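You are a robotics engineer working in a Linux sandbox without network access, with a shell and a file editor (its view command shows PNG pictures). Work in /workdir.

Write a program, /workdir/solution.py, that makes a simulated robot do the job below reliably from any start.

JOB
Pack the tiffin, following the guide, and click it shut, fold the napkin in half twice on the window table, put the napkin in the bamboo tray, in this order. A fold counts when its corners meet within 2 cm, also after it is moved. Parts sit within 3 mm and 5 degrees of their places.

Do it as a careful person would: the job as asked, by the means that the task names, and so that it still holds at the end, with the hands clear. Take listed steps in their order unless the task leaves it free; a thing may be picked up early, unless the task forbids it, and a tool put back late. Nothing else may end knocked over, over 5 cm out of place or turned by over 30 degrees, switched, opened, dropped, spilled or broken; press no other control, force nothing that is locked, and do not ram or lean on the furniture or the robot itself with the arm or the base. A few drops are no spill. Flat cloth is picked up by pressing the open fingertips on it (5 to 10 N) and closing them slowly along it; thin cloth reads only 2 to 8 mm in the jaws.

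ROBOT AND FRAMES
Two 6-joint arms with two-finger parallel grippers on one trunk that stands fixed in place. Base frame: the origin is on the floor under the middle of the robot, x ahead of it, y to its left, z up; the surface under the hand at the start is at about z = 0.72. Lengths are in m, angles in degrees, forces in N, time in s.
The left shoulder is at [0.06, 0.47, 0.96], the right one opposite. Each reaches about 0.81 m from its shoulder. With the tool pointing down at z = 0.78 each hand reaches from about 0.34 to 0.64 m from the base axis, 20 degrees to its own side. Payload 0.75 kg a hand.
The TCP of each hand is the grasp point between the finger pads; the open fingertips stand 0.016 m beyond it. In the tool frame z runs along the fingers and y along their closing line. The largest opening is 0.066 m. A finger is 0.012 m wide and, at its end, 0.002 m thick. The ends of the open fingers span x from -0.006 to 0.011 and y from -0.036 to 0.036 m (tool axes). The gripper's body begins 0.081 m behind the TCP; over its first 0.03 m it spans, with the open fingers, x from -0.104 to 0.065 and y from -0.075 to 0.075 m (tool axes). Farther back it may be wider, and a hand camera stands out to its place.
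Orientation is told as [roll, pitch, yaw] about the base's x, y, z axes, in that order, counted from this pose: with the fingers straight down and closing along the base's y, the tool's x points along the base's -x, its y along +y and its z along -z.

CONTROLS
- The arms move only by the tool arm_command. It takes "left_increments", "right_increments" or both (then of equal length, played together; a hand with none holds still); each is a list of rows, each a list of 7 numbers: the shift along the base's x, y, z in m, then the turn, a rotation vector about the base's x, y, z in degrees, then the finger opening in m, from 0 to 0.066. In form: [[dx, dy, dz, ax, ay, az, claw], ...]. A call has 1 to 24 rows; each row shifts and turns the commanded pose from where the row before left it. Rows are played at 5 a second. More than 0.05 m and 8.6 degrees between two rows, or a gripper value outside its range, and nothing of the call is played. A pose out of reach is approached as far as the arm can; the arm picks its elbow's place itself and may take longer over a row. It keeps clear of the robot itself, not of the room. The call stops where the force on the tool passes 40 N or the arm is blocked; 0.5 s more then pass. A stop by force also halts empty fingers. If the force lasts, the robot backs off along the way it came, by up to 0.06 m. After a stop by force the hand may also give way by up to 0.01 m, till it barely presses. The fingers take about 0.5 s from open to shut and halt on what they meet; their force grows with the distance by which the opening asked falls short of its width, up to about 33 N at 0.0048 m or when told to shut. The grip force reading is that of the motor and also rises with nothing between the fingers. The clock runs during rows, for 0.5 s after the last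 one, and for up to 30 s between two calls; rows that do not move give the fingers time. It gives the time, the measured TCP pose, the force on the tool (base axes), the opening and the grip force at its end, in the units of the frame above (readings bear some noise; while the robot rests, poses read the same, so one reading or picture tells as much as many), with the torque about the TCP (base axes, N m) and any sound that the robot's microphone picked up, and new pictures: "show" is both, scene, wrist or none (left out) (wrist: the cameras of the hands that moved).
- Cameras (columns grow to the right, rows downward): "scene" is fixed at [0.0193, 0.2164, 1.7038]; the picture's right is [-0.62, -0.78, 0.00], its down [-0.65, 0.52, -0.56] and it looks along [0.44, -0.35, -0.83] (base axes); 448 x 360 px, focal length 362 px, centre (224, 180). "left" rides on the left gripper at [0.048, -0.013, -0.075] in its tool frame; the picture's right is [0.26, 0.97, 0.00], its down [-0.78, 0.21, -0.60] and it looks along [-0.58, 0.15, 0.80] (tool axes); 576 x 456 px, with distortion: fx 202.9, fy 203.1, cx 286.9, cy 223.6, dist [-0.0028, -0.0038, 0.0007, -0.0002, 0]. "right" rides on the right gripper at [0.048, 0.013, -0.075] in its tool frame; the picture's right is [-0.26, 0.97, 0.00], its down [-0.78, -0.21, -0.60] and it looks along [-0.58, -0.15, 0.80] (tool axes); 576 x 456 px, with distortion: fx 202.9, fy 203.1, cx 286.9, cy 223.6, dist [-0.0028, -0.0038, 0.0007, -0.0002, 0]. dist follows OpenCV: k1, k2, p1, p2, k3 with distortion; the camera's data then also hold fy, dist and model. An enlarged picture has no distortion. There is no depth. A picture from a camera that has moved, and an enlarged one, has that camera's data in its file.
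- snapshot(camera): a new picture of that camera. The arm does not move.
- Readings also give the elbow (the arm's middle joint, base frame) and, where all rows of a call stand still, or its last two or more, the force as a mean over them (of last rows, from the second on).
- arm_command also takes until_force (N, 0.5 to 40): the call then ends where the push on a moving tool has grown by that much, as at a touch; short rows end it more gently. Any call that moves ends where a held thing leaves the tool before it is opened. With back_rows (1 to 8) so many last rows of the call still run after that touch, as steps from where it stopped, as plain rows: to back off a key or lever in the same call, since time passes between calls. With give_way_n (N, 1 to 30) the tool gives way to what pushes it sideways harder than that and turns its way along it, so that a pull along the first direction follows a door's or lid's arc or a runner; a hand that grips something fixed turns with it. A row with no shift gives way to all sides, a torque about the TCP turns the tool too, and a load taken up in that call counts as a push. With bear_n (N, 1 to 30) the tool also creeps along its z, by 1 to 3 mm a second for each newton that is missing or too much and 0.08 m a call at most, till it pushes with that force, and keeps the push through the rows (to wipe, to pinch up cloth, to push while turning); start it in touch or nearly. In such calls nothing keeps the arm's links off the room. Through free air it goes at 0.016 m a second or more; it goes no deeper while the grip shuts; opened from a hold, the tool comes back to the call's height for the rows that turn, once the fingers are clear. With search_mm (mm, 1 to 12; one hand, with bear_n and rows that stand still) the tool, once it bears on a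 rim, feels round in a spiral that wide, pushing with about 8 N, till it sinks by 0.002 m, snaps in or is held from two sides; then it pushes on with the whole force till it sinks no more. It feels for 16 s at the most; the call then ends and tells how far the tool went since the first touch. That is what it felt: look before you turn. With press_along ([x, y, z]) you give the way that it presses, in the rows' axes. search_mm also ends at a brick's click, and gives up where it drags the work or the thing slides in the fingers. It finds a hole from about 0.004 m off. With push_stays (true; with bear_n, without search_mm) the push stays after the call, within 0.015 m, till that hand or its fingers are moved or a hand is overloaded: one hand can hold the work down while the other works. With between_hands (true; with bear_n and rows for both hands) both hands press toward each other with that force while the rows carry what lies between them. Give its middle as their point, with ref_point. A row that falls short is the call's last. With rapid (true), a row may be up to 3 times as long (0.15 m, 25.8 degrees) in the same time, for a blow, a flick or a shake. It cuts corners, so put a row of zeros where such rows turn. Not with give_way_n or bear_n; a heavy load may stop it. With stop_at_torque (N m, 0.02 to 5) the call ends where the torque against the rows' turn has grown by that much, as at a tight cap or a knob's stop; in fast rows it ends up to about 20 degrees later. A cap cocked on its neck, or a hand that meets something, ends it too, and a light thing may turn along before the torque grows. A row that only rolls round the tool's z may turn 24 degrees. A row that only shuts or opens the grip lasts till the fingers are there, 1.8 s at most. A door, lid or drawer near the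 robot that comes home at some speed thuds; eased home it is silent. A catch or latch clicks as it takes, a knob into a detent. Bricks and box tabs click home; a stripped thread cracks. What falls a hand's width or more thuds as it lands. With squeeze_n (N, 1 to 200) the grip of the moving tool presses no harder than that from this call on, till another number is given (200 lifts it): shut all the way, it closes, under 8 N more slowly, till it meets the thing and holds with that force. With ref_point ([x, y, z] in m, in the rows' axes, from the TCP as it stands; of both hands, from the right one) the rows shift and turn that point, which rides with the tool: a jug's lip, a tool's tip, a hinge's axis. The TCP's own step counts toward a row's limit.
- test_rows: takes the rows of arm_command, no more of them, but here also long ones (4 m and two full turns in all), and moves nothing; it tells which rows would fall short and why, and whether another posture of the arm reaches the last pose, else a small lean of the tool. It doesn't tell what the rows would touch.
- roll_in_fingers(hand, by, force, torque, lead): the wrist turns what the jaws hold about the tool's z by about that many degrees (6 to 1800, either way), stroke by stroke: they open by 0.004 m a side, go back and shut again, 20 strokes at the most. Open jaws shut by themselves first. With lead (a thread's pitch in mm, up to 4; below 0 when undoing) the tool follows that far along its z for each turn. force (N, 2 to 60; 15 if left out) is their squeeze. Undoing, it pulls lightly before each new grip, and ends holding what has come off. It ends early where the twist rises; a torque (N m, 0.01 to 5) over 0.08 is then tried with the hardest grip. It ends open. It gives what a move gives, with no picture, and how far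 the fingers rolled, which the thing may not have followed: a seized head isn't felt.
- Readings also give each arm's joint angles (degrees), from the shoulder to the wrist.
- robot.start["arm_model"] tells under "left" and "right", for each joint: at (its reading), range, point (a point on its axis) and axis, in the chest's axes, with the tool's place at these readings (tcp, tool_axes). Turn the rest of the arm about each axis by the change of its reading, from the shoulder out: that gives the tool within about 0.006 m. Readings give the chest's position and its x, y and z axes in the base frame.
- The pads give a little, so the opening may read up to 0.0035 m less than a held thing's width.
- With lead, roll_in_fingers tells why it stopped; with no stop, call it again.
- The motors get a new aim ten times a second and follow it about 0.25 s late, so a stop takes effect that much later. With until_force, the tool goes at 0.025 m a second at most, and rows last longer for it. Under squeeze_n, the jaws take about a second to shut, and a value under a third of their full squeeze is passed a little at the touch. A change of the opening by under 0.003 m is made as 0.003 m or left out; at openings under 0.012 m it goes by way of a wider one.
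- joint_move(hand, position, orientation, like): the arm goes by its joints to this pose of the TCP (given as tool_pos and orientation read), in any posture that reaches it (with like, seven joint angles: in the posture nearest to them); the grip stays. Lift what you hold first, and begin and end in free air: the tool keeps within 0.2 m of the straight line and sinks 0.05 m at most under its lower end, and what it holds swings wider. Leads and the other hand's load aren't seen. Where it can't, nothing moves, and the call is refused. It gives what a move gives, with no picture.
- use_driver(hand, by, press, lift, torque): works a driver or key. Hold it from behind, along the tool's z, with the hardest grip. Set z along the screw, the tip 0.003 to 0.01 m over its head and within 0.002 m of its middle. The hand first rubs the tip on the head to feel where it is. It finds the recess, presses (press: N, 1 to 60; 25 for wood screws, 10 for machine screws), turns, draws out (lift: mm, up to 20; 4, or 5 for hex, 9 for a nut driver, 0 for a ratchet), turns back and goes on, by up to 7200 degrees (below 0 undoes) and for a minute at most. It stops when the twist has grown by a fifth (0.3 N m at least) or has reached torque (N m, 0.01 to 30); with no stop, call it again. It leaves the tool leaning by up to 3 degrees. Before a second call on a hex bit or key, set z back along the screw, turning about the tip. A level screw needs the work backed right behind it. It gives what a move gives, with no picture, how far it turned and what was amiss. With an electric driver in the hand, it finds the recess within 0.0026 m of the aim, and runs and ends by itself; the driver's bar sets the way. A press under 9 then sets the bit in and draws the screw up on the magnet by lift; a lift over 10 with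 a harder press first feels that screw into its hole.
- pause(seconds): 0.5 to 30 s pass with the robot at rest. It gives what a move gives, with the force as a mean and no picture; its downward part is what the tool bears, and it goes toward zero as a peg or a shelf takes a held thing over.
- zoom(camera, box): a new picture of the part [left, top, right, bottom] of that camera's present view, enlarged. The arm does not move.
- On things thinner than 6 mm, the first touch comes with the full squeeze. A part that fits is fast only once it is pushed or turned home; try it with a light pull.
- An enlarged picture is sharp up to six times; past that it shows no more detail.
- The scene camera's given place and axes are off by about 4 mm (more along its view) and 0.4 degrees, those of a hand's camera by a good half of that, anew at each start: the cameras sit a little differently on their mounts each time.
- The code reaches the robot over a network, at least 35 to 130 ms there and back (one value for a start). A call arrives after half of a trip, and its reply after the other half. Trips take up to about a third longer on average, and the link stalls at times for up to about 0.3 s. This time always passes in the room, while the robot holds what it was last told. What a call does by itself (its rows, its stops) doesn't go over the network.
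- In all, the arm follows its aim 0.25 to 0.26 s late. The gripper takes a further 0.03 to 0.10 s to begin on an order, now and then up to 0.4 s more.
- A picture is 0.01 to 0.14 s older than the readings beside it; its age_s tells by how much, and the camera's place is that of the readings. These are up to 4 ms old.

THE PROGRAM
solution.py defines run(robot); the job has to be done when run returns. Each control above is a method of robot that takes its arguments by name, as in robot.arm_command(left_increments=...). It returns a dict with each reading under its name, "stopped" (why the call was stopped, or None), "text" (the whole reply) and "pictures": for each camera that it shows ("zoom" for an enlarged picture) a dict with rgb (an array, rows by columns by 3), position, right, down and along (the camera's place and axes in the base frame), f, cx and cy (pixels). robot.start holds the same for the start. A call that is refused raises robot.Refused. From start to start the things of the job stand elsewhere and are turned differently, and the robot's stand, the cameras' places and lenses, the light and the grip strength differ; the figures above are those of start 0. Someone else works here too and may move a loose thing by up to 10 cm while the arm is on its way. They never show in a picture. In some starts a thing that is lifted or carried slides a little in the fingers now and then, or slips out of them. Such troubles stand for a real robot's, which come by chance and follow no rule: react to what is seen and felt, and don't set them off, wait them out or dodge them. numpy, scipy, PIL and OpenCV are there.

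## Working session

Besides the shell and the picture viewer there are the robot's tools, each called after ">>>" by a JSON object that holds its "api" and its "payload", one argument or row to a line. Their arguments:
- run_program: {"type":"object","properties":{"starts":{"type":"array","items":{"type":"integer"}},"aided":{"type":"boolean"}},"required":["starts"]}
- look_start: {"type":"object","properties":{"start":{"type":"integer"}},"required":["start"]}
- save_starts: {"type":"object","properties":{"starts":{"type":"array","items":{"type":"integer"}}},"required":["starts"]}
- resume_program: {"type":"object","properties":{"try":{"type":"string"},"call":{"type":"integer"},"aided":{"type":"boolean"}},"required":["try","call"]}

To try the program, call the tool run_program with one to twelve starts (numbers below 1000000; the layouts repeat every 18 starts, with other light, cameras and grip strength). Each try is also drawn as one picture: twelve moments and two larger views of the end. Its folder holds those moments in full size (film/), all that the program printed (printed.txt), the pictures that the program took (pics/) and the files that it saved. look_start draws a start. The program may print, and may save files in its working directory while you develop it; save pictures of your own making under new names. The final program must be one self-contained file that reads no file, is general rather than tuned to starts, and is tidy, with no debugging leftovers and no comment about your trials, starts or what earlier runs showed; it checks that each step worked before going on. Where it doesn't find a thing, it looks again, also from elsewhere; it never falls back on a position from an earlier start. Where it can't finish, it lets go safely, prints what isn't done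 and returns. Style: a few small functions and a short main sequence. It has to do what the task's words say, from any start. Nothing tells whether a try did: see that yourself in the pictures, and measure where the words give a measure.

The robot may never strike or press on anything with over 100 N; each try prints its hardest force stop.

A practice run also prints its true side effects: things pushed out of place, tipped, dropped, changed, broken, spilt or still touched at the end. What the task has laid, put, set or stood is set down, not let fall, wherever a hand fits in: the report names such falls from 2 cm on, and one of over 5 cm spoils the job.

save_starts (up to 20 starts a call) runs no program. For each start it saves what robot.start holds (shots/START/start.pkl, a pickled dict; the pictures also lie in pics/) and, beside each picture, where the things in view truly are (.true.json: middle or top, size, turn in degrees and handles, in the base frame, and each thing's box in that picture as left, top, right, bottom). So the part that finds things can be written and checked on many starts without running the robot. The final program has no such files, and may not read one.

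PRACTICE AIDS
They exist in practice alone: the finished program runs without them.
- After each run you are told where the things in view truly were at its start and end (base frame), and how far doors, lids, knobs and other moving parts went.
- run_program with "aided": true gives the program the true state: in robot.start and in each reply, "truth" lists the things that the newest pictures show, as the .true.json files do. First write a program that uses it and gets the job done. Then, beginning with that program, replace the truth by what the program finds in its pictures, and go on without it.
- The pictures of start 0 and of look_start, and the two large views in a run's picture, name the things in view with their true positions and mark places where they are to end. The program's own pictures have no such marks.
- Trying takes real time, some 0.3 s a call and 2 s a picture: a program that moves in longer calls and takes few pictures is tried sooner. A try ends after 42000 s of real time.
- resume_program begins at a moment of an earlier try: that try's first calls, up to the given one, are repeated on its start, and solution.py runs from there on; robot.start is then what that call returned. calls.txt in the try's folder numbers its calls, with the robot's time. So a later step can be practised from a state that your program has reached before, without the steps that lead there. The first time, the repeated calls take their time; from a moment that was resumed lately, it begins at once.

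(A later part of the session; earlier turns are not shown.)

```bash
cd /workdir && cat src/10_head.py src/20_arm.py src/90_main.py && cat t_tif.py t74.py
```

```text
"""Pack the tiffin, fold the napkin twice and lay it in the bamboo tray."""
import re
from collections import namedtuple
from contextlib import suppress
from functools import cache
from itertools import product

import cv2
import numpy as np
from scipy.ndimage import map_coordinates
from scipy.optimize import least_squares
from scipy.spatial import cKDTree
from scipy.spatial.transform import Rotation

TABLE_Z, BOARD_Z, TRAY_FLOOR = 0.720, 0.729, 0.733
BOARD_HALF = np.array([0.165, 0.300])
OPEN = 0.066
TIP = np.array([0.004, 0.0, 0.016])            # the fingertips' middle, in tool axes
UP = np.array([0.0, 0.0, 1.0])
DOWN_POSE = np.diag([-1.0, 1.0, -1.0])


class Trouble(Exception):
    """A step that cannot be finished."""


class Mishap(Trouble):
    """Something went wrong, and the step may be tried again."""


# ---------------------------------------------------------------- geometry

def turn(vector):
    return Rotation.from_rotvec(vector).as_matrix()


def turn_between(a, b):
    """The rotation vector, in base axes, that takes orientation a to b."""
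    return Rotation.from_matrix(b @ a.T).as_rotvec()


def heading(angle):
    return np.array([np.cos(angle), np.sin(angle), 0.0])


def bearing(vector):
    return np.arctan2(vector[1], vector[0])


def wrap(angle, period=2 * np.pi):
    return (angle + period / 2) % period - period / 2


def unit(v):
    return v / np.linalg.norm(v, axis=-1, keepdims=True)


def limited(vector, most):
    return vector * most / max(most, np.linalg.norm(vector))


def at(point, z):
    return np.array([point[0], point[1], z])


def gap(a, b):
    """The distance between two points on the plan."""
    return float(np.hypot(a[0] - b[0], a[1] - b[1]))


def leaning(lean, toward):
    """The turn that swings a hand's fingertips by an angle toward a bearing."""
    return turn(lean * np.cross(heading(toward), UP))


def hand_pose(yaw, lean=0.0, toward=0.0):
    """Fingers down, turned by yaw, and then leant."""
    return leaning(lean, toward) @ turn(yaw * UP) @ DOWN_POSE


def tip_pose(tip, rot):
    """The pose of the TCP that puts the fingertips at tip."""
    return tip - rot @ TIP, rot


# ---------------------------------------------------------------- arms

class Arm:
    """One arm. Poses are true ones: the readings corrected by the calibrated joint offsets."""
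    JOINTS = [0, 1, 3, 4, 5, 6]
    FRICTION = np.radians([0.27, 0.60, 0.42, 0.12, 0.18, 0.22])   # command lead that starts a joint

    def __init__(self, robot, side):
        self.robot, self.side = robot, side
        model, chest = robot.start["arm_model"][side], np.array(robot.start["chest position"])
        self.zero = np.radians(model["at"])[self.JOINTS]
        self.limits = np.radians(model["range"])[self.JOINTS]
        self.points = np.array(model["point"])[self.JOINTS] + chest
        self.axes = unit(np.array(model["axis"])[self.JOINTS])
        self.tcp = np.array(model["tcp"]) + chest
        self.tool = Rotation.from_matrix(np.transpose(model["tool_axes"])).as_matrix()
        self.shoulder = self.points[1]
        self.offsets, self.mount, self.lead = np.zeros(6), np.zeros(6), np.zeros(6)
        self.opening = OPEN
        self.read(robot.start)

    def forward(self, q):
        """Tool position, orientation and Jacobian at joint angles q."""
        rot, shift, axes, points = np.eye(3), np.zeros(3), [], []
        for axis, point, step in zip(self.axes, self.points, turn(self.axes * (q - self.zero)[:, None])):
            axes.append(rot @ axis)
            points.append(rot @ point + shift)
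            shift, rot = rot @ (point - step @ point) + shift, rot @ step
        pos = rot @ self.tcp + shift
        return pos, rot @ self.tool, np.hstack([np.cross(axes, pos - points), axes]).T

    def inverse(self, pos, rot, q):
        for _ in range(30):
            p, r, jac = self.forward(q)
            error = np.r_[pos - p, turn_between(r, rot)]
            if np.abs(error).max() < 2e-5:
                return q
            step = np.linalg.solve(jac.T @ jac + 1e-5 * np.eye(6), jac.T @ error)
            q = q + step / max(1.0, np.abs(step).max() / 0.4)
        return None

    def read(self, reply):
        self.reply = reply
        rot = Rotation.from_euler("xyz", reply[f"{self.side}_orientation"], degrees=True).as_matrix()
        q = np.radians(reply[f"{self.side}_joint angles"])[self.JOINTS]
        pos, model_rot, jac = self.forward(q)
        error = np.r_[reply[f"{self.side}_tool_pos"] - pos, turn_between(model_rot, rot @ DOWN_POSE)]
        weight = np.array([1, 1, 1, 0.1, 0.1, 0.1])
        self.q = q + np.linalg.lstsq(np.vstack([jac * weight[:, None], 0.1 * np.eye(6)]),
                                     np.r_[error * weight, np.zeros(6)], rcond=None)[0]
        self.width = reply[f"{self.side}_width"]

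    @property
    def pos(self):
        return self.forward(self.q + self.offsets)[0]

    @property
    def rot(self):
        return self.forward(self.q + self.offsets)[1]

    @property
    def tip(self):
        """The middle between the fingertips."""
        return self.pos + self.rot @ TIP

    def spare(self, q):
        """How far the joints are from the ends of their ranges."""
        return (np.ptp(self.limits, axis=1) / 2 - np.abs(q - self.offsets - self.limits.mean(1))).min()

    def trace(self, poses):
        """Joint readings along a list of poses, or None if the arm cannot follow them."""
        path = [self.q + self.offsets]
        for pos, rot in poses:
            path.append(self.inverse(pos, rot, path[-1]))
            if path[-1] is None or self.spare(path[-1]) < -0.15:
                return None
        return np.array(path[1:]) - self.offsets

    def line(self, pos, rot, step=0.03):
        """Poses on the straight way from here to a pose; the wrist rolls the way that its range allows."""
        p, r = self.pos, self.rot
        goal = self.posture(pos, rot)
        roll = 0.0 if goal is None else (goal - self.q - self.offsets)[5] * (self.axes[5] @ self.tool[:, 2])
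        spin = turn_between(r @ turn(roll * UP), rot)
        angle = np.linalg.norm(spin + roll * r[:, 2]) if abs(roll) < 0.3 else np.linalg.norm(spin) + abs(roll)
        count = int(max(np.linalg.norm(pos - p) / step, angle / np.radians(7))) + 1
        return [(p + (pos - p) * k, turn(spin * k) @ r @ turn(roll * k * UP)) for k in np.arange(1, count + 1) / count]

    def posture(self, pos, rot, margin=0.03):
        """The joint angles, elbow up and wrist bent, that reach a pose with this much to spare; or None."""
        q = np.array([0.0, 0.3, 1.5, 0.0, 1.2, 0.0])
        q[0] = self.axes[0, 2] * bearing(pos - 0.2 * rot[:, 2] - self.shoulder)
        _, near, jac = self.forward(q)
        q[5] = turn_between(near, rot) @ jac[3:, 5]
        q = self.inverse(pos, rot, q)
        if q is None:
            return None
        q[5] = wrap(q[5])
        return q if self.spare(q) > margin and q[4] > 0.15 else None

    def reaching(self, tip, rot, toward=None):
        """The pose with the fingertips at tip, leant from rot toward a bearing no more than the reach asks."""
        toward = bearing(tip - self.shoulder) if toward is None else toward
        for lean in np.arange(0, 1.0, 0.04):
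            pose = tip_pose(tip, leaning(lean, toward) @ rot)
            q = self.posture(*pose, margin=0.1)
            if q is not None and q[2] > 0.7:
                return pose
        return tip_pose(tip, rot)

    def nearest(self, pos, rot):
        """This pose or, if it is all but out of reach, a leant one with the fingertips at the same place."""
        q = self.posture(pos, rot, 0.02)
        return (pos, rot) if q is not None and q[2] > 0.35 else self.reaching(pos + rot @ TIP, rot)

    def rows(self, path):
        """Increments along a joint path, each joint led by its friction; and the last aim."""
        last, rows = self.q, []
        pos, rot, _ = self.forward(last + self.lead)
        for q in path:
            self.lead = np.clip(self.lead + 8 * (q - last), -self.FRICTION, self.FRICTION)
            p, r, _ = self.forward(q + self.lead)
            shift, spin = limited(p - pos, 0.049), limited(turn_between(rot, r), 0.148)
            rows.append([*shift, *np.degrees(spin), self.opening])
            last, pos, rot = q, pos + shift, turn(spin) @ rot
        return rows, last + self.lead

    def follow(self, poses, **options):
        return follow({self: poses}, **options)

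    def move(self, pos, rot=None, step=0.03, within=None, **options):
        """Go straight to a pose; with `within`, correct until the TCP is that near."""
        rot = self.rot if rot is None else rot
        self.follow(self.line(pos, rot, step), **options)
        for _ in range(6 if within else 0):
            if np.linalg.norm(self.pos - pos) < within:
                break
            self.follow(self.line(pos, rot, step))
        return self.reply

    def grip(self, opening, rows=1, **options):
        """Take the fingers to an opening in so many rows."""
        start, self.opening = min(self.width, OPEN), opening
        return play({self: [[0] * 6 + [w] for w in np.linspace(start, opening, rows + 1)[1:]]}, **options)


def play(rows, **options):
    """Play the rows of one arm, or of both at once; "short" tells after which row an arm fell short."""
    arms = list(rows)
    for first in range(0, len(rows[arms[0]]), 24):
        increments = {f"{arm.side}_increments": rows[arm][first:first + 24] for arm in arms}
        reply = arms[0].robot.arm_command(**increments, **options)
        short = re.search(r"out of reach.*?row (\d+)", reply["text"])
        reply["short"] = short and first + int(short[1])
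        if reply["stopped"] or short:
            break
    for arm in arms:
        arm.read(reply)
    return reply


def follow(poses, **options):
    """Take one arm, or both in step, through closely spaced poses."""
    plans = {}
    for arm, way in poses.items():
        path = arm.trace(way)
        if path is None:
            raise Mishap(f"the {arm.side} arm cannot reach {np.round(way[-1][0], 3)}")
        plans[arm] = arm.rows(path)
    reply = play({arm: rows for arm, (rows, _) in plans.items()}, **options)
    for arm, (_, aim) in plans.items():
        arm.lead = np.clip(aim - arm.q, -1.3 * arm.FRICTION, 1.3 * arm.FRICTION) * (not reply["stopped"] and not reply["short"])
    if reply["stopped"]:
        raise Mishap(reply["stopped"])
    if reply["short"] and len(poses) > 1 and any(np.linalg.norm(arm.pos - way[reply["short"] - 1][0]) > 0.015 for arm, way in poses.items()):
        raise Mishap("the hands cannot keep in step")
    if reply["short"] and reply["short"] < len(way):
        return follow({arm: way[reply["short"]:] for arm, way in poses.items()}, **options)
    return reply


def sweep(ways, step=0.02):
    """Take one arm, or both in step, through poses that may lie far apart."""
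    last, poses = [(arm.pos, arm.rot) for arm in ways], {arm: [] for arm in ways}
    for goals in zip(*ways.values()):
        legs = [(pos, rot, goal[0] - pos, turn_between(rot, goal[1])) for (pos, rot), goal in zip(last, goals)]
        count = 1 + int(max(max(np.linalg.norm(shift) / step, np.linalg.norm(spin) / 0.11) for *_, shift, spin in legs))
        for arm, (pos, rot, shift, spin) in zip(ways, legs):
            poses[arm] += [(pos + shift * k, turn(spin * k) @ rot) for k in np.arange(1, count + 1) / count]
        last = goals
    return follow(poses)


def settle(goals, within=0.002):
    """Bring one hand, or both, to rest at poses."""
    for _ in range(5):
        sweep({arm: [goal] for arm, goal in goals.items()})
        if all(np.linalg.norm(arm.pos - pos) < within for arm, (pos, _) in goals.items()):
            break


# ---------------------------------------------------------------- the job

def run(robot):
    left, right = Arm(robot, "left"), Arm(robot, "right")
    undone = ["pack the tiffin", "fold the napkin twice", "put the napkin in the tray"]
    try:
        park(left)
        bench, views = take_stock(right)
        pack_tiffin(bench)
        undone.pop(0)
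        calibrate_both(left, bench, views)
        near = bench.board[0] - TABLE_EDGE
        box = fold_napkin(left, right, near)
        undone.pop(0)
        fetch_napkin(left, right, box, near)
        stow_napkin(bench)
    except (Trouble, robot.Refused) as trouble:
        print(f"Not done: {'; '.join(undone)} ({trouble})")
    for arm in (left, right):
        retire(arm)
mm=lambda v,k=0:(np.array(v)*1e3).round(k).astype(float if k else int).tolist()
def nearest(d,t): return min(d.true(t.kind),key=lambda o:np.linalg.norm(d.thing(o).pos-t.pos))
def report(d,kinds=('red tin','roti','green tin','laddoo','lid')):
    y=np.array(d.true('yellow tin')[0]['centre']); Rm=turn(D(d.true('blue board')[0]['yaw']+90)*UP); out=[]
    for k in kinds:
        for o in d.true(k):
            e=(np.array(o['centre'])-y)@Rm
            if np.hypot(*e[:2])<.05: out.append('%s%s'%(k[:2],mm(e[:2] if k in('roti','laddoo') else e))+('y%d'%np.degrees(wrap(D(o['yaw']+90)-d.board[2],np.pi)) if k=='roti' else '')+('t%d'%o['tilt'] if o['tilt'] else ''))
    return ('Y%s '%mm(y[:2])+' '.join(out)).replace(', ',',')
def tif_hooks(d,verbose=False):
    R=d.R; p=lambda *a:print(*[str(k).replace(', ',',') for k in a],end=' ')
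    def dbg(tag,*a):
        if DRY: return
        if tag=='gripped': p(a[0].thing.kind,'y%d l%d'%(np.degrees(bearing(-R.rot[:,0])),np.degrees(np.arccos(-R.rot[2,2]))),'t=%.0f'%R.reply['t'])
        if tag=='held': h=a[0]; p('held',mm(h.pos-TIP),'%.1f'%a[1].support,'t%d'%nearest(d,a[1])['tilt'])
        if tag=='confirm' and (a[1].support<.55 or gap(a[0].pos,a[1].pos)>.006): p('<%s %.2f moved %d>'%(a[0].kind,a[1].support,1e3*gap(a[0].pos,a[1].pos)))
        if tag=='down': p('dn',mm(R.pos-a[1]))
        if tag=='over':
            d.look(); o=nearest(d,Thing(a[0].thing.kind,a[1])); e=(np.array(o['centre'])-d.true('yellow tin')[0]['centre'])@turn(D(d.true('blue board')[0]['yaw']+90)*UP); p(mm(e[:2]))
        if verbose and tag in('down','open') and a[0].thing.kind=='laddoo': d.look(); o=nearest(d,Thing('laddoo',R.tip)); e=(np.array(o['centre'])-d.true('yellow tin')[0]['centre'])@turn(D(d.true('blue board')[0]['yaw']+90)*UP); p(mm(e),'t%d'%o['tilt'])
        if tag=='press' and 'heard' in R.reply['text']: p('snap',a[0])
        if tag=='inspect':
            t=a[0]; print('seen',*[mm(((k.pos-t[0].pos)@turn(d.board[2]*UP))[:2]) for k in t[1:]],report(d,[t[-1].kind]))
    globals().update(DEBUG=dbg,nap=lambda *a:None); hook(d)
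def stock(d):
    if DRY:
        tb=d.true('blue board')[0]; d.board=np.r_[tb['centre'][:2],D(tb['yaw']+90)]; Thing.fit=lambda s,*a,**k:s; Hold.firm=lambda s:True; Bench.confirm=lambda *a:True; globals()['still_there']=lambda *a:True
        B=Bench(d.R,d.board); B.things=[d.thing(o) for o in d.T if o['name'] in NAME]; inner=press_home; globals()['press_home']=lambda *a:inner(*a) or True
        for t in B.things: t.pos[2]=max(t.pos[2],TABLE_Z+t.shape.height)
        inner2=take
        def tk(B,t,p,r,w,**k): print('[%s %d w%d y%d l%d]'%(t.kind[:2],1e3*room(B,t,(p,r),w),w*1e3,np.degrees(bearing(-r[:,0])),np.degrees(np.arccos(min(1,-r[2,2])))),end=' '); return inner2(B,t,p,r,w,**k)
        globals()['take']=tk
        if os.environ.get('MOVE'): B.all('yellow tin')[0].pos[:2]+=eval(os.environ['MOVE'])
        return B
    B,d.V=take_stock(d.R); d.board=B.board
    for e in d.log: e['tag']='survey'
    print('stock err',mm(max(gap(t.pos,d.thing(nearest(d,t)).pos) for t in B.things))); return B
def run(robot):
    d=Dev(robot); L,R=d.L,d.R; tif_hooks(d); Z={}
    def errs(kind):
        y=np.array(d.true('red tin' if kind=='roti' else 'green tin')[0]['centre']); Rm=turn(D(d.true('blue board')[0]['yaw']+90)*UP)
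        return [e[:2] for o in d.true(kind) if np.hypot(*(e:=(np.array(o['centre'])-y)@Rm)[:2])<.05]
    def quiet(tag,*a):
        if DRY: return
        if tag=='gripped' and a[0].thing.small: print('S' if a[0].thing.pos[2]>.77 else a[0].thing.kind[:2],end=''); Z['f']=a[0].thing
        if tag=='gripped' and a[0].thing.kind=='lid': Z['lid']=1
        if 'lid' in Z and tag in('held','over','down','open','press'):
            d.T=[o for o in d.T if 'laddoo' not in o['name']]; d.look(); E=errs('laddoo'); d.scene(); E=max(E,errs('laddoo'),key=len); S=np.array(LADDOO_SLOTS)[:,:2]
            msg=''.join('%d%s'%(i,mm(e-k)) for i,k in enumerate(S) for e in E if gap(e,k)<.015).replace(' ','')
            if msg and msg!=Z.get('msg'): print(tag,msg,end=' '); Z['msg']=msg
        if tag=='inspect' and 'f' in Z and Z['f'] in a[0]:
            f=Z.pop('f'); seen=((f.pos-a[0][0].pos)@turn(d.board[2]*UP))[:2]; S=np.array(ROTI_SLOTS if f.kind=='roti' else LADDOO_SLOTS)[:,:2]; sl=min(S,key=lambda k:gap(k,seen)); E=errs(f.kind); t=min(E,key=lambda e:gap(e,seen))
            print(('%s=%s'%(mm(seen-sl),mm(t-sl))).replace(' ',''),end=' '); Z[f.kind]=mm([min(gap(e,k) for k in S) for e in E],1)
    globals().update(DEBUG=quiet)
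    try:
        park(L); bench=stock(d) if DRY else take_stock(R)[0]; d.board=bench.board
        pack_tiffin(bench)
    except Trouble as e: print('TROUBLE',e)
    print('\n t=%.0f'%R.reply['t'],Z.get('roti'),Z.get('laddoo')); d.log=[]; d.save(); retire(R)
```

```bash
cd /workdir && cat src/50_things.py && ls runs 2>/dev/null | tail -5; ls | head -100
```

```text
# ---------------------------------------------------------------- things

def ring(radius, z=0.0, count=72):
    angles = np.linspace(0, 2 * np.pi, count, endpoint=False)
    return np.c_[radius * np.cos(angles), radius * np.sin(angles), np.full(count, z)]


TIN_RADIUS, RIM_LINE, LADDOO_RADIUS, TRAY_HALF = 0.056, 0.0546, 0.0185, 0.095
FLOOR, NESTING = 0.003, 0.006                  # a tin's floor over its foot; how deep it sits in the one below
ROTI = np.vstack([ring(0.0125, end, 36)[:, [2, 0, 1]] * [1, 1, 0.82] for end in (-0.033, 0.033)])
LADDOO = np.vstack([ring(LADDOO_RADIUS * np.cos(a), LADDOO_RADIUS * np.sin(a), 40) for a in np.linspace(-1.1, 1.5, 20)])
TRAY = ring(0.01, 0, 30) + np.sign(ring(0.01, 0, 30).round(9)) * (TRAY_HALF - 0.01)
WALL, SPOT, STRIPE = ring(TIN_RADIUS, -0.018), ring(0.005, 0, 6), ring(0.004, 0, 18) * [6, 1, 1]

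# body: points whose hull is the outline; height: of their origin over the foot; top: over the origin;
# core and radius: the plan, as half the sides of a rectangle and a margin round it;
# skin: points that show its colour; hue: red less green, and green less blue, as shares of the light.
Shape = namedtuple("Shape", "count body height top core radius skin hue")
SHAPES = {
    "tray": Shape(1, TRAY, 0.020, 0, (0.085, 0.085), 0.01, ring(0.05, -0.016, 12), (0.06, 0.12)),
    "yellow tin": Shape(1, ring(TIN_RADIUS), 0.046, 0, (0, 0), TIN_RADIUS, WALL, (0.11, 0.18)),
    "red tin": Shape(1, ring(TIN_RADIUS), 0.046, 0, (0, 0), TIN_RADIUS, WALL, (0.34, 0)),
    "green tin": Shape(1, ring(TIN_RADIUS), 0.052, 0, (0, 0), TIN_RADIUS, WALL, (-0.21, 0.1)),
    "lid": Shape(1, ring(TIN_RADIUS), 0.009, 0.022, (0, 0), TIN_RADIUS, ring(0.035, 0.002, 12), (0.01, 0.01)),
    "roti": Shape(3, ROTI, 0.010, 0.010, (0.029, 0.008), 0.004, STRIPE, (0.04, 0.085)),
    "laddoo": Shape(4, LADDOO, 0.0168, 0.014, (0, 0), LADDOO_RADIUS, SPOT, (0.14, 0.19)),
}
RESTING = np.array([0.02, 0.02, 0.0007, 0.002, 0.002, 0.5])      # how far a first guess may be off


class Thing:
    def __init__(self, kind, pos, yaw=0.0):
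        self.kind, self.pos, self.rot = kind, np.array(pos, float), turn(yaw * UP)
        self.shape, self.body, self.support = SHAPES[kind], SHAPES[kind].body, 0.0
        self.small, self.tries = self.shape.count > 1, 0

    @property
    def yaw(self):
        return bearing(self.rot[:, 0])

    def distance(self, points):
        """How far points lie outside it, or outside the column below it."""
        local = (points - self.pos) @ turn(self.yaw * UP)
        beside = np.linalg.norm(np.maximum(np.abs(local[..., :2]) - self.shape.core, 0), axis=-1) - self.shape.radius
        above = local[..., 2] - self.shape.top
        return np.where((beside > 0) & (above > 0), np.hypot(beside, above), np.maximum(beside, above))

    def points(self):
        return self.pos + self.body @ self.rot.T

    def outline(self, view, count=60):
        """Points spread evenly along its outline in a view: in its own axes, as pixels, their normals."""
        pixels = view.project(self.points())
        hull = cv2.convexHull(np.float32(pixels), returnPoints=False)[:, 0]
        hull = np.r_[hull, hull[0]]
        length = np.r_[0, np.cumsum(np.linalg.norm(np.diff(pixels[hull], axis=0), axis=1))]
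        marks = (np.arange(count) + 0.5) / count * length[-1]
        own = np.transpose([np.interp(marks, length, axis) for axis in self.body[hull].T])
        pixels = view.project(self.pos + own @ self.rot.T)
        return own, pixels, normals(pixels, view.project(self.pos))

    def marks(self, view, reach):
        """Its outline's points with a clear edge in reach; and how many are in sight at all."""
        own, pixels, outward = self.outline(view)
        seen = sample(view.free, pixels) > 0.5
        glaring = self.small & (sample(view.rgb, pixels - 3 * outward).min(1) > 190)
        found, clear = find_edges(view.layers, pixels, outward, reach, np.where(glaring, 0.06, 0.12))
        clear &= seen & (sample(view.free, found) > 0.5)
        return own[clear], found[clear], outward[clear], seen.sum()

    def fit(self, views, spread=RESTING, axes=np.eye(3), reach=0.006):
        """Move it onto the edges in these views; support tells what share of its outline they bear out."""
        pos, rot, x = self.pos, self.rot, np.zeros(6)

        def misses(x):
            self.pos, self.rot = pos + axes @ x[:3], turn(axes @ x[3:]) @ rot
            return np.concatenate([((view.project(self.pos + own @ self.rot.T) - found) * outward).sum(1)
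                                   for view, (own, found, outward, _) in zip(views, marks)])

        def misfit(x):
            miss = misses(x)
            return np.r_[miss / np.sqrt(1 + (miss / softness) ** 2), 0.7 * x / spread]

        scales = [view.f / np.linalg.norm(view.pos - pos) for view in views]
        for share in (1, 0.6, 0.3, 0.15, 0.15):
            marks = [self.marks(view, max(2.5, share * reach * scale)) for view, scale in zip(views, scales)]
            softness = max(0.8, share * reach * np.mean(scales) / 2)
            x = least_squares(misfit, x, x_scale=spread, max_nfev=8).x
        borne = np.abs(misses(x)) < max(1.0, 0.0008 * np.mean(scales))
        self.support = borne.sum() / max(25, sum(mark[3] for mark in marks))
        if self.small and borne.any():                               # one straight edge alone proves nothing
            self.support *= 1 - (unit(np.vstack([mark[0] for mark in marks])[borne] / self.body.max(0)).mean(0)[:2] ** 2).sum()
        return self

    def fit_rim(self, view):
        """Centre a tin on the bright line of its rim, if a view from above shows enough of that."""
        spokes, radii = ring(1, 0, 90), RIM_LINE + np.arange(-24, 25) * 0.00025
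        pixels = view.project(self.pos + spokes[:, None] * radii[:, None])
        light = np.log(sample(view.light(), pixels) + 20)
        crest = light[:, 7:-7] - np.maximum(light[:, :-14], light[:, 14:])
        clear = (crest.max(1) > 0.03) & (sample(view.free, pixels).min(1) > 0.5)
        beyond = radii[7 + crest.argmax(1)] - RIM_LINE
        best = least_squares(lambda x: np.r_[((spokes + UP) @ x - beyond)[clear], x[2]] / 0.0004, np.zeros(3), loss="cauchy")
        if (np.abs(best.fun) < 1.5).sum() > 30:
            self.pos = self.pos + at(best.x, 0)

    def hue(self, views):
        """Its colour in these views; a doubtful one if they hardly show it."""
        colours, skin = [], self.pos + self.shape.skin @ self.rot.T
        for view in views:
            pixels, seen = view.project(skin), True
            if self.shape.skin is WALL:
                seen = (unit(view.pos - skin) * unit((skin - self.pos) * [1, 1, 0])).sum(1) > 0.3
            colours.append(sample(view.rgb, pixels)[seen & (sample(view.free, pixels) > 0.5)])
        colours = np.vstack(colours)
        hues = -np.diff(colours) / (colours.sum(1, keepdims=True) + 20)
        return np.median(hues, 0) if len(hues) > 4 else np.add(self.shape.hue, (0.08, 0))

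    def stain(self, views):
        """How far its colour in these views is from that of its kind; bright light may wash the red out of food."""
        return np.linalg.norm((self.hue(views) - self.shape.hue) * (0.45 if self.small else 1, 1))


def edge_field(views, plan, levels):
    """The edges that views show on a plan, as complex numbers: their strength, and twice their bearing."""
    total, weights = 0, 0.1
    for view in views:
        layers, seen = plan.lay(view, view.layers, levels)
        slope = (np.gradient(layers, axis=0) + 1j * np.gradient(layers, axis=1))
        steep = (view.pos[2] - levels) ** 2 / ((view.pos[2] - levels) ** 2 + ((plan.xy - view.pos[:2]) ** 2).sum(2))
        weight = cv2.erode(seen, disc(2)) * steep ** 2
        total, weights = total + weight * (slope ** 2).sum(2) / ((np.abs(slope) ** 2).sum(2) + 0.04 ** 2), weights + weight
    return total / weights


def candidates(kind, views, plan, floor, most):
    """Things of a kind at the places and turns where the views' edges suit its plan best."""
    shape, scores = SHAPES[kind], []
    field = edge_field(views, plan, floor + shape.height)
    yaws = np.radians({"roti": np.arange(0, 180, 10), "tray": np.arange(-45, 45, 3)}.get(kind, [0]))
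    for yaw in yaws:
        local = plan.stencil(np.hypot(*shape.core) + shape.radius + 0.004, yaw)
        along, across = (np.sign(axis) * np.maximum(np.abs(axis) - half, 0) for axis, half in zip(local, shape.core))
        band = np.abs(np.hypot(along, across) - shape.radius) < 0.0017
        twice = 2 * (np.arctan2(across, along) + yaw)
        scores.append(mean_under(field.real, band * np.cos(twice)) + mean_under(field.imag, band * np.sin(twice)))
    score, turns = np.max(scores, 0), np.argmax(scores, 0)
    peaks = np.argwhere((score == cv2.dilate(score, disc(5))) & (score > 0.15))
    peaks = sorted(map(tuple, peaks), key=lambda peak: -score[peak])[:most]
    return [Thing(kind, at(plan.xy[peak], floor[peak] + shape.height), yaws[turns[peak]]) for peak in peaks]


class Bench:
    """The board and the things on and round it, as last seen; of the stack, only its top and what lies in that."""
    HOLLOW = ("tray", "red tin", "green tin")

    def __init__(self, arm, board):
        self.arm, self.board, self.things, self.hold = arm, board, [], None

    def all(self, kind):
        return [thing for thing in self.things if thing.kind == kind]

    def contents(self, tin):
        return [thing for thing in self.things if thing.small and not tin.small and gap(thing.pos, tin.pos) < 0.05]

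    def floor(self, xy, small=False):
        """The height on which a thing would stand at these points; a small one may lie in the tray or a tin."""
        local = (xy - self.board[:2]) @ turn(self.board[2] * UP)[:2, :2]
        level = np.where((np.abs(local) < BOARD_HALF).all(-1), BOARD_Z, TABLE_Z)
        for thing in self.things:
            if small and thing.kind in self.HOLLOW:
                inside = thing.distance(np.concatenate([xy, 0 * xy[..., :1]], -1)) < -0.012
                level = np.maximum(level, inside * (thing.pos[2] - thing.shape.height + FLOOR))
        return level

    def overlap(self, thing, other):
        if thing.small and other.kind in self.HOLLOW:
            return False
        return other.distance(at(thing.pos, 0)) < min(thing.shape.radius + thing.shape.core[1], TIN_RADIUS) - 0.008

    def search(self, kind, views, centre, half, others, level=None):
        """The things of a kind that these views show near a point, apart from the others; the surest first."""
        plan, shape, found, kept = Plan(centre[:2], half, 0.002), SHAPES[kind], [], []
        floor = self.floor(plan.xy, shape.count > 1) if level is None else np.full(plan.xy.shape[:2], level)
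        for thing in candidates(kind, views, plan, floor, 6 + 6 * shape.count):
            if thing.stain(views) < 0.13:
                near = [view for view in views if gap(view.pos, thing.pos) < 1.7 * (view.pos[2] - thing.pos[2])]
                found.append((thing.fit(near or views).support - 3 * max(0, thing.stain(views) - 0.04), thing))
        DEBUG("search", kind, found)
        for merit, thing in sorted(found, key=lambda entry: -entry[0]):
            if merit > (0.45 if thing.small else 0.2) and not any(self.overlap(thing, other) for other in others + kept):
                kept.append(thing)
        return kept

    def seek(self, thing, views, half):
        """The likeliest sighting of a thing near where it was, or None."""
        others = [other for other in self.things if gap(other.pos, thing.pos) > (0 if thing.small else 0.05)]
        foot = thing.pos[2] - thing.shape.height
        found = self.search(thing.kind, views, thing.pos, half, others, foot if foot > BOARD_Z + 0.02 and not thing.small else None)
        return found[0] if found else None

    def update(self, thing, sighting):
        for food in self.contents(thing):
            food.pos = food.pos + at(sighting.pos - thing.pos, 0)
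        thing.pos, thing.rot, thing.support = sighting.pos, turn(sighting.yaw * UP), sighting.support

    def confirm(self, thing, view):
        """Find a thing again in a close view, where it was or near there; tell whether it is seen."""
        guesses = [thing.pos]
        if thing.small and thing.pos[2] < BOARD_Z + 0.03:
            levels = set(self.floor(thing.pos[:2] + ring(0.02, 0, 8)[:, :2], True))
            guesses = [view.ground(view.project(thing.pos), level + thing.shape.height) for level in levels]
        sightings = [Thing(thing.kind, pos, thing.yaw).fit([view], reach=reach) for pos in guesses for reach in (0.003, 0.008)]
        if max(sighting.support for sighting in sightings) < 0.65:
            sightings += [other for other in [self.seek(thing, [view], 0.14)] if other and other.support > 0.7]
        best = max(sightings, key=lambda sighting: sighting.support)
        DEBUG("confirm", thing, best)
        if best.support > 0.35:
            self.update(thing, best)
            return True
        beside = [roti.hue([view]) for roti in self.all("roti") if 0 < gap(roti.pos, thing.pos) < 0.032]
        return len(beside) == 2 and gap(thing.hue([view]), np.mean(beside, 0)) < 0.05     # between two rotis, a third shows no sides
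175_start56
176_start207
176_start213
176_start53
176_start56
T0.pkl
__pycache__
a.png
a.py
an1.py
an10.py
an11.py
an12.py
an13.py
an14.py
an15.py
an16.py
an17.py
an18.py
an19.py
an2.py
an20.py
an21.py
an22.py
an23.py
an24.py
an25.py
an26.py
an27.py
an28.py
an29.py
an3.py
an30.py
an31.py
an32.py
an33.py
an34.py
an35.py
an36.py
an37.py
an38.py
an39.py
an4.py
an40.py
an41.py
an42.py
an43.py
an44.py
an45.py
an46.py
an47.py
an48.py
an49.py
an5.py
an50.py
an51.py
an52.py
an53.py
an54.py
an55.py
an56.py
an57.py
an58.py
an59.py
an6.py
an60.py
an61.py
an62.py
an63.py
an64.py
an65.py
an66.py
an67.py
an68.py
an7.py
an8.py
an9.py
build.sh
callof.py
cm.py
data
dbg.py
det.py
dev.py
dry.py
f1
f2
feas.py
final.sh
fit0.pkl
fit0.py
food.py
from.txt
head0.py
k.txt
kin.py
lib.py
lp.py
lv.py
mont.py
off.py
old
pics
plot.py
```

```bash
cd /workdir && ls runs/176_start213 | head; cat runs/176_start213/printed.txt; wc -l runs/176_start213/calls.txt; sed -n 95,135p runs/176_start213/calls.txt | cut -c1-200; cat t_common.py t_h.py | head -90
```

```text
calls.txt
film
film.png
pics
printed.txt
solution.py
state.pkl
ro[2,2]=[2,1] S[-1,-9]=[-1,-9] S[0,1]=[0,0] ro[0,-1]=[0,-1] ro[-1,0]=[-1,2] la[0,1]=[0,1] la[1,-2]=[1,-2] S[1,2]=[0,3] la[0,1]=[1,2] S[1,1]=[0,1] lala[1,-1]=[1,-1] held 0[0,0]1[0,1]2[1,2]3[1,-1] over 0[0,0]3[1,-1] down 0[-1,3]3[1,-2] 
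 t=730 [1.3, 0.8, 2.2] [2.1, 0.7, 0.7, 1.6]
651 runs/176_start213/calls.txt
95 120.6 s arm_command
96 121.4 s arm_command
97 122.9 s arm_command
98 123.7 s arm_command
99 124.5 s arm_command
100 125.4 s arm_command
101 126.2 s arm_command
102 127.1 s arm_command
103 127.9 s arm_command
104 128.7 s arm_command
105 130.0 s arm_command
106 132.2 s arm_command
107 133.3 s arm_command
108 134.2 s arm_command
109 135.0 s arm_command
110 135.2 s snapshot
111 136.9 s arm_command
112 137.8 s arm_command
113 138.6 s arm_command
114 139.4 s arm_command
115 140.3 s arm_command
116 141.1 s arm_command
117 141.9 s arm_command
118 142.1 s snapshot
119 143.2 s arm_command
120 144.0 s arm_command
121 144.1 s snapshot
122 145.1 s arm_command
123 146.3 s arm_command
124 147.1 s arm_command
125 148.0 s arm_command
126 148.8 s arm_command
127 149.7 s arm_command
128 150.5 s arm_command
129 151.3 s arm_command
130 152.8 s arm_command
131 153.6 s arm_command
132 154.6 s arm_command
133 155.4 s arm_command
134 156.2 s arm_command
135 157.1 s arm_command

import pickle, os
np.set_printoptions(suppress=True,precision=3,linewidth=200)
NAME={'laddoo sweet':'laddoo','roti roll':'roti','red tiffin tin':'red tin','green tiffin tin':'green tin','yellow rice tin':'yellow tin','tiffin lid':'lid','bamboo tray':'tray'}
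D=np.radians
class Dev:
    def __init__(s,robot,state=None):
        s.robot=robot; s.T=[]; s.log=[]; s.last=''
        if hasattr(robot,'arm_command'):
            inner=robot.arm_command
            def logged(**o):
                r=inner(**o); odd=[l for l in r['text'].split('\n') if l.strip() and not l.startswith(('left_','right_','chest','t:','heard: snap','left joints allow','right joints allow','stops so far'))]
                if odd and odd[0][:25]!=s.last and 'joint 2 at its end' not in odd[0]: print('  !! t=%.1f'%r['t'],[l[:110] for l in odd])
                s.last=odd[0][:25] if odd else s.last
                return r
            robot.arm_command=logged
        if state:
            st=pickle.load(open(state,'rb')); now=robot.start; robot.start=dict(now,arm_model=st['model']); s.T=st['T']; s.board=st['board']
        s.R,s.L=Arm(robot,'right'),Arm(robot,'left'); s.note(robot.start)
        if state: s.R.offsets,s.R.mount=st['R']; s.L.offsets,s.L.mount=st['L']; s.R.opening=st.get('opening',OPEN)
    def note(s,r):
        new=r.get('truth',[]); s.T=[o for o in s.T if o['name'] not in [n['name'] for n in new]]+new
    def look(s,arm=None,tag=''):
        arm=arm or s.R; r=s.robot.snapshot(camera=arm.side); s.note(r); s.log.append(dict(tag=tag,side=arm.side,q=arm.q.copy(),width=arm.width,pic=r['pictures'][arm.side],truth=r.get('truth'))); return View(r['pictures'][arm.side],arm)
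    def scene(s,P=None,half=0.1):
        if P is None: r=s.robot.snapshot(camera='scene')
        else:
            s.sv=v=View(s.robot.snapshot(camera='scene')['pictures']['scene']) if not hasattr(s,'sv') else s.sv; u=v.project(np.array(P)); h=half*v.f/np.linalg.norm(v.pos-P)
            r=s.robot.zoom(camera='scene',box=[max(0,u[0]-h*1.25),max(0,u[1]-h),min(448,u[0]+h*1.25),min(360,u[1]+h)])
        s.note(r); return r
    def true(s,name): return [o for o in s.T if name in (NAME.get(o['name']),o['name']) and o['name']!='tray']
    def show(s,name): print('   truth',name,[(o['centre'],o.get('yaw'),o.get('tilt')) for o in s.true(name)])
    def thing(s,o):
        tb=s.true('blue board')[0]; k=NAME[o['name']]
        p=on_board(s.board,(at(o['centre'],0)-at(tb['centre'],0))@turn(D(tb['yaw']+90)*UP)); p[2]=o['foot_top_z'][0]+SHAPES[k].height
        return Thing(k,p,D(o['yaw']+90))
    def calib(s):
        R=s.R; b=find_board([View(s.robot.start['pictures']['scene'])]); V=[]
        for dx,dy,z,yaw,lean,w in [(0.02,0.17,0.98,0,-15,.066),(0.02,-0.12,0.98,0,-15,.04),(-0.03,-0.12,0.92,-70,0,.066),(-0.03,-0.02,0.92,-100,0,.04),(-0.05,0.05,0.92,80,0,.066),(0.02,0.2,0.9,20,0,.04)]:
            R.opening=w; R.move(at(b[:2]+[dx,dy],z),hand_pose(D(yaw),D(lean),D(yaw))); V.append(s.look(tag='survey'))
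        s.board=calibrate(V,b); s.V=V
    def st(s,tag='',arm=None):
        A=arm or s.R; r=A.reply; print(tag,'pos',(A.pos*1e3).round(1),'tilt',np.degrees(A.rot[:2,2]).round(1),'F',A.force,'w',A.width,'gf',r[A.side+'_grip_force'],r['stopped'],[l for l in r['text'].split('\n') if not l.startswith(('left','right','chest','t:'))])
    def save(s):
        pickle.dump(dict(model=s.robot.start['arm_model'],T=s.T,board=s.board if hasattr(s,'board') else None,R=(s.R.offsets,s.R.mount),L=(s.L.offsets,s.L.mount),log=s.log,opening=s.R.opening),open('state.pkl','wb'))
def corners(d):
    return np.array(d.true('napkin')[0]['own_corners'])
def nap(d,tag=''):
    if not d.true('napkin'): return
    o=d.true('napkin')[0]; print('   nap',tag,(np.array(o['own_corners'])*1e3).round().astype(int).tolist(),o['top_z'],o['lies_open'])
def calibL(d):
    L,R=d.L,d.R; V=list(d.V)
    for x,y,z,yaw in [(0.36,0.0,0.9,-90),(0.36,0.04,0.92,40)]:
        R.move(*R.reaching(np.array([x,y,z]),hand_pose(D(yaw)))); V.append(d.look(R,tag='right'))
    R.move(np.array([.3,-.42,.95]),hand_pose(0))
    for x,y,z,yaw,lean,w in [(0.36,0.02,0.96,-90,0,.066),(0.45,0.06,0.9,-120,0,.04),(0.33,-0.06,0.92,-50,15,.066),(0.33,0.08,0.95,0,0,.04),(0.38,0.12,0.86,70,0,.066)]:
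        L.opening=w; L.move(np.array([x,y,z]),hand_pose(D(yaw),D(lean),D(yaw))); V.append(d.look(L,tag='left'))
    d.board=calibrate(V,d.board)
def mine(d,p):
    tb=d.true('blue board')[0]; p=np.array(p,float)
    return on_board(d.board,(p-at(tb['centre'],0))@turn(D(tb['yaw']+90)*UP))

def P(x,y,z): return np.array([x,y,z],float)
X,Y=P(1,0,0),P(0,1,0)
def shot(d,tag,pic=True):
    if pic: d.scene(P(.38,-.05,.75),.25)
    nap(d,tag); print('     L',(d.L.tip*1e3).round(),d.L.width,'R',(d.R.tip*1e3).round(),d.R.width,d.L.reply['stopped'] or d.R.reply['stopped'] or '')
def hook(d):
    def look(arm):
        v=d.look(arm); nap(d); return v
    globals()['look']=look
DRY=bool(os.environ.get('DRY'))
def hooks(d):
    L,R=d.L,d.R; d.ims=[]; d.stage=1; m=lambda v:str((np.array(v)*1e3).round().astype(int).tolist()).replace(' ',''); p=lambda *a:print(*a,end=' ')
    def add(im,tag):
        im=cv2.resize(im[...,::-1].clip(0,255).astype(np.uint8),(280,224)); cv2.putText(im,tag,(3,14),0,.5,(255,0,0),2); d.ims.append(im); n=(len(d.ims)+4)//5
        cv2.imwrite('m.png',np.vstack([np.hstack((d.ims+[d.ims[0]*0]*5)[5*i:5*i+5]) for i in range(n)]))
    def cam(A,tag): add(d.look(A,tag).rgb[20:360,75:500],tag)
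    def pic(tag,h=.12): add(d.scene(at(corners(d).mean(0),.74),h)['pictures']['zoom']['rgb'],tag)
    def mx(): c=corners(d); return round(1e3*max(np.linalg.norm(u-q) for u in c for q in c))
    def pairs(way):
        c=corners(d); B=np.array([heading(way),heading(way+np.pi/2)]); i=np.argsort(c@heading(way)); a,b=sorted(i[:2]),sorted(i[2:]); d.order=(a,b)
        return m([B@(c[a[1]]-c[a[0]]),B@(c[b[1]]-c[b[0]])])
    def four(way):
        c=corners(d); B=np.array([heading(way),heading(way+np.pi/2),UP]); a,b=getattr(d,'order',([0,3],[1,2])); return m((c[a]-c[b].mean(0))@B.T)
    def dbg(tag,*a):
        if DRY:
            if tag in('face','back','far','set','up','folded','mishap','passed','laid','stowed'): print(tag,*['%s %s q%s l%d'%(A.side[0],m(A.tip),np.degrees(A.q).round().astype(int),np.degrees(np.arccos(-A.rot[2,2]))) for A in (L,R)],a if tag=='mishap' else '')
            return
        if tag=='survey': return p('box',*([m(a[0].middle[:2]),round(np.degrees(a[0].angle))] if d.stage!=2 else []),m(a[0].sides))
```

```bash
cd /workdir && cat > t75.py <<'EOF'
def run(robot):
    d=Dev(robot,'/workdir/runs/'+open('/workdir/from.txt').read().strip()+'/state.pkl'); R=d.R; R.opening=OPEN
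    globals().update(DEBUG=lambda *a:None); d.T=[o for o in d.T if 'board' in o['name']]; d.scene(); d.look()
    B=Bench(R,d.board); tin=d.thing(d.true('red tin')[0]); food=min([d.thing(o) for o in d.true('roti')],key=lambda t:gap(t.pos,tin.pos)); B.things=[tin,food]
    inspect(B,tin,food); inner=robot.arm_command
    def logged(**o):
        r=inner(**o); R.read(r); d.look(); t=d.thing(d.true('red tin')[0]).pos; f=min([d.thing(o) for o in d.true('roti')],key=lambda k:gap(k.pos,t)).pos
        print('tip',mm(R.tip-t,1),'roti',mm(f-t,1),'tin',mm(t[:2],1),'w',R.width,'z',np.degrees(R.rot[:2,2]).round(1),r['right_ft_force']); return r
    robot.arm_command=logged
    arrange(B,tin,{food:ROTI_SLOTS[0]})
EOF
echo 176_start213 > from.txt; cat t_common.py t_h.py t_tif.py t75.py > t.py; ./build.sh t.py
```

```text
(no output)
```

>>> {"api": "resume_program", "payload": {
  "try": "176_start213",
  "call": 117,
  "aided": true
}}

```text
start 213: the program ran to its end; ended at 181 s after 69 calls; force stops 0; side effects: none; picture: runs/177_start213/film.png
truly, at the start (base frame, m): yellow rice tin middle [0.58, -0.415, 0.752], turned -90.0 degrees; roti roll middle [0.344, -0.415, 0.739], turned 0.0 degrees; roti roll middle [0.404, -0.443, 0.739], turned 84.0 degrees; roti roll middle [0.464, -0.415, 0.739], turned 0.0 degrees; laddoo sweet middle [0.631, -0.101, 0.737], turned -37.0 degrees; laddoo sweet middle [0.551, -0.28, 0.747], turned -90.0 degrees; laddoo sweet middle [0.547, -0.199, 0.747], turned -94.0 degrees; laddoo sweet middle [0.606, -0.213, 0.747], turned -109.0 degrees; red tiffin tin middle [0.385, -0.552, 0.752], turned -90.0 degrees; green tiffin tin middle [0.47, -0.678, 0.755], turned -90.0 degrees; tiffin lid middle [0.57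, -0.565, 0.744], turned -90.0 degrees; napkin middle [0.506, 0.154, 0.72], its own corners [[0.379, 0.297, 0.721], [0.364, 0.037, 0.721], [0.626, 0.018, 0.721], [0.641, 0.277, 0.722]], 100% lying open; tray top [0.41, -0.215, 0.733], turned 88.0 degrees; bamboo tray middle [0.41, -0.215, 0.739], turned 88.0 degrees; blue board middle [0.485, -0.44, 0.724], turned -90.0 degrees
truly, at the end (base frame, m): yellow rice tin middle [0.582, -0.408, 0.752], turned -92.0 degrees; roti roll middle [0.582, -0.389, 0.783], turned -90.0 degrees; roti roll middle [0.404, -0.443, 0.739], turned 85.0 degrees; roti roll middle [0.464, -0.415, 0.739], turned 0.0 degrees; laddoo sweet middle [0.631, -0.101, 0.737], turned -37.0 degrees; laddoo sweet middle [0.551, -0.28, 0.747], turned -90.0 degrees; laddoo sweet middle [0.547, -0.199, 0.747], turned -94.0 degrees; laddoo sweet middle [0.606, -0.213, 0.747], turned -109.0 degrees; red tiffin tin middle [0.582, -0.408, 0.792], turned -92.0 degrees; green tiffin tin middle [0.47, -0.678, 0.755], turned -90.0 degrees; tiffin lid middle [0.57, -0.565, 0.744], turned -90.0 degrees; napkin middle [0.506, 0.154, 0.72], its own corners [[0.379, 0.297, 0.721], [0.364, 0.037, 0.721], [0.626, 0.018, 0.721], [0.641, 0.277, 0.722]], 100% lying open; blue board middle [0.485, -0.44, 0.724], turned -90.0 degrees; tiffin guide middle [0.79, -0.431, 0.853], turned -86.0 degrees; bamboo tray middle [0.41, -0.215, 0.739], turned 88.0 degrees
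.0] w 0.0302 z [0.4 4.2] [-8.9, -0.9, 1.9]
tip [1.7, 25.4, -20.5] roti [2.0, 24.0, -32.0] tin [581.8, -411.0] w 0.0302 z [0.1 4. ] [-3.4, -0.3, 2.8]
tip [3.7, 22.8, -20.6] roti [2.0, 24.0, -32.0] tin [581.8, -411.0] w 0.0302 z [0.4 4. ] [-10.9, -0.6, 1.5]
tip [3.2, 23.5, -29.6] roti [2.0, 25.0, -32.0] tin [581.8, -411.0] w 0.0299 z [0.8 4.1] [-2.1, -1.7, 5.7]
tip [2.4, 21.6, -33.5] roti [2.0, 24.0, -32.0] tin [581.8, -410.0] w 0.0299 z [0.2 4. ] [-12.8, -3.2, 5.1]
tip [2.7, 20.6, -33.7] roti [2.0, 24.0, -32.0] tin [581.8, -409.0] w 0.0299 z [0.1 4. ] [-13.1, -2.6, 4.1]
tip [4.1, 20.3, -33.7] roti [3.0, 23.0, -32.0] tin [581.8, -408.0] w 0.0299 z [0.4 4. ] [3.1, -0.4, 0.1]
tip [3.5, 20.8, -33.7] roti [3.0, 23.0, -32.0] tin [581.8, -408.0] w 0.0299 z [0.3 4. ] [-3.4, -2.1, -2.6]
tip [2.5, 25.6, -33.0] roti [3.0, 25.0, -32.0] tin [581.8, -408.0] w 0.0191 z [0.1 4. ] [1.7, 0.3, -0.7]
tip [4.2, 18.3, -33.4] roti [4.0, 18.0, -32.0] tin [581.8, -408.0] w 0.0188 z [0.4 4. ] [9.9, 2.0, 1.2]
tip [1.9, 18.1, -33.8] roti [2.0, 18.0, -32.0] tin [581.8, -408.0] w 0.0186 z [0.7 4.1] [13.6, 2.1, 1.0]
tip [0.4, 18.1, -33.4] roti [-0.0, 18.0, -32.0] tin [581.8, -408.0] w 0.0186 z [0.3 4.1] [-10.3, -1.7, 4.2]
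tip [0.1, 18.1, -33.4] roti [-0.0, 18.0, -32.0] tin [581.8, -408.0] w 0.0186 z [0.2 4. ] [-9.6, -1.7, 2.3]
tip [-0.4, 18.3, -33.6] roti [-0.0, 18.0, -32.0] tin [581.8, -408.0] w 0.0186 z [-0.1  4. ] [-12.8, -1.8, 2.8]
tip [0.0, 18.6, -33.7] roti [-0.0, 18.0, -32.0] tin [581.8, -408.0] w 0.0186 z [-0.1  3.9] [-11.4, -2.5, 3.9]
tip [0.1, 18.7, -33.7] roti [-0.0, 18.0, -32.0] tin [581.8, -408.0] w 0.0186 z [-0.1  3.9] [5.1, 1.0, 1.5]
tip [0.2, 18.8, -33.7] roti [-0.0, 18.0, -32.0] tin [581.8, -408.0] w 0.0186 z [-0.1  4.1] [12.1, 1.2, 2.1]
tip [0.0, 20.2, -33.8] roti [-0.0, 19.0, -32.0] tin [581.8, -408.0] w 0.0296 z [-0.1  4.2] [4.3, 0.4, -0.3]
tip [0.2, 12.6, 19.3] roti [-0.0, 19.0, -32.0] tin [581.8, -408.0] w 0.0296 z [-0.5  3.7] [1.5, 0.6, -6.0]
tip [8.6, -5.2, 55.2] roti [-0.0, 19.0, -32.0] tin [581.8, -408.0] w 0.0658 z [-0.1  0.4] [1.5, 0.5, -5.1]
tip [7.5, -4.0, 57.5] roti [-0.0, 19.0, -32.0] tin [581.8, -408.0] w 0.0658 z [0.3 0.1] [17.3, 1.3, -0.8]
tip [7.4, -3.9, 57.6] roti [-0.0, 19.0, -32.0] tin [581.8, -408.0] w 0.0658 z [ 0.4 -0.3] [13.7, 1.4, -1.2]
tip [7.2, -5.4, 57.2] roti [-0.0, 19.0, -32.0] tin [581.8, -408.0] w 0.0658 z [0.2 0. ] [11.7, 1.5, 0.5]
tip [5.9, -4.7, 56.1] roti [-0.0, 19.0, -32.0] tin [581.8, -408.0] w 0.0658 z [0.  0.1] [10.1, 0.7, -0.3]
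```

```bash
cd /workdir && head -12 runs/177_start213/printed.txt
```

```text
tip [1.0, 20.1, 40.0] roti [2.0, 24.0, -32.0] tin [581.8, -411.0] w 0.0513 z [0.2 3.6] [10.4, 1.7, -0.7]
tip [0.8, 26.6, -7.5] roti [2.0, 24.0, -32.0] tin [581.8, -411.0] w 0.0302 z [0.4 4.3] [-4.5, -0.1, 2.2]
tip [1.4, 21.6, -9.7] roti [2.0, 24.0, -32.0] tin [581.8, -411.0] w 0.0302 z [0.2 4.1] [-11.3, -1.6, 1.7]
tip [2.7, 25.2, -8.2] roti [2.0, 24.0, -32.0] tin [581.8, -411.0] w 0.0302 z [0.4 3.9] [-13.5, -1.5, 0.9]
tip [3.6, 21.9, -8.5] roti [2.0, 24.0, -32.0] tin [581.8, -411.0] w 0.0302 z [0.4 4.2] [-8.9, -0.9, 1.9]
tip [1.7, 25.4, -20.5] roti [2.0, 24.0, -32.0] tin [581.8, -411.0] w 0.0302 z [0.1 4. ] [-3.4, -0.3, 2.8]
tip [3.7, 22.8, -20.6] roti [2.0, 24.0, -32.0] tin [581.8, -411.0] w 0.0302 z [0.4 4. ] [-10.9, -0.6, 1.5]
tip [3.2, 23.5, -29.6] roti [2.0, 25.0, -32.0] tin [581.8, -411.0] w 0.0299 z [0.8 4.1] [-2.1, -1.7, 5.7]
tip [2.4, 21.6, -33.5] roti [2.0, 24.0, -32.0] tin [581.8, -410.0] w 0.0299 z [0.2 4. ] [-12.8, -3.2, 5.1]
tip [2.7, 20.6, -33.7] roti [2.0, 24.0, -32.0] tin [581.8, -409.0] w 0.0299 z [0.1 4. ] [-13.1, -2.6, 4.1]
tip [4.1, 20.3, -33.7] roti [3.0, 23.0, -32.0] tin [581.8, -408.0] w 0.0299 z [0.4 4. ] [3.1, -0.4, 0.1]
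tip [3.5, 20.8, -33.7] roti [3.0, 23.0, -32.0] tin [581.8, -408.0] w 0.0299 z [0.3 4. ] [-3.4, -2.1, -2.6]
```

```bash
cd /workdir && cp src/20_arm.py old/20_arm_176.py && cp src/60_tiffin.py old/60_tiffin_176.py && python3 - <<'EOF'
s=open('src/20_arm.py').read()
s=s.replace("""        self.opening = OPEN
        self.read(robot.start)""","""        self.friction, self.opening = np.array([-self.FRICTION, self.FRICTION]), OPEN
        self.read(robot.start)""")
s=s.replace("np.clip(self.lead + 8 * (q - last), -self.FRICTION, self.FRICTION)","np.clip(self.lead + 8 * (q - last), *self.friction)")
s=s.replace("""                break
            self.follow(self.line(pos, rot, step))
        return self.reply""","""                break
            before = self.q
            self.follow(self.line(pos, rot, step))
            self.friction += 0.5 * (np.outer((-1, 1), self.q - before) > 0.0015) * (self.lead - self.friction)
        return self.reply""")
open('src/20_arm.py','w').write(s)
EOF
cat > t76.py <<'EOF'
def run(robot):
    d=Dev(robot); R=d.R; park(d.L); inner=robot.arm_command; N=[0]; fixed=[True]; F0=R.friction.copy()
    def logged(**o): N[0]+=1; return inner(**o)
    robot.arm_command=logged; rows=R.rows
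    def rr(path):
        if fixed[0]: R.friction=F0.copy()
        return rows(path)
    R.rows=rr
    for fixed[0] in (True,False):
        E=[];C=[]
        for x,y in [(.58,-.41),(.36,-.45),(.55,-.2),(.58,-.39),(.47,-.65),(.56,-.43)]:
            p=P(x,y,.9); rot=hand_pose(0); R.move(p+.03*UP,rot,within=.002)
            for dz,w,st in((0,.001,.012),(-.012,.0008,.005)):
                N[0]=0; R.move(p+dz*UP,rot,step=st,within=w); C.append(N[0]-1); E.append(np.linalg.norm(R.pos-p-dz*UP))
        print(''.join(map(str,C)),'mean %.2f max %.1f'%(1e3*np.mean(E),1e3*max(E)),end=' | ')
    print((np.degrees(R.friction)*100).round().astype(int).tolist())
EOF
cat t_common.py t_h.py t_tif.py t76.py > t.py; ./build.sh t.py
```

```text
(no output)
```

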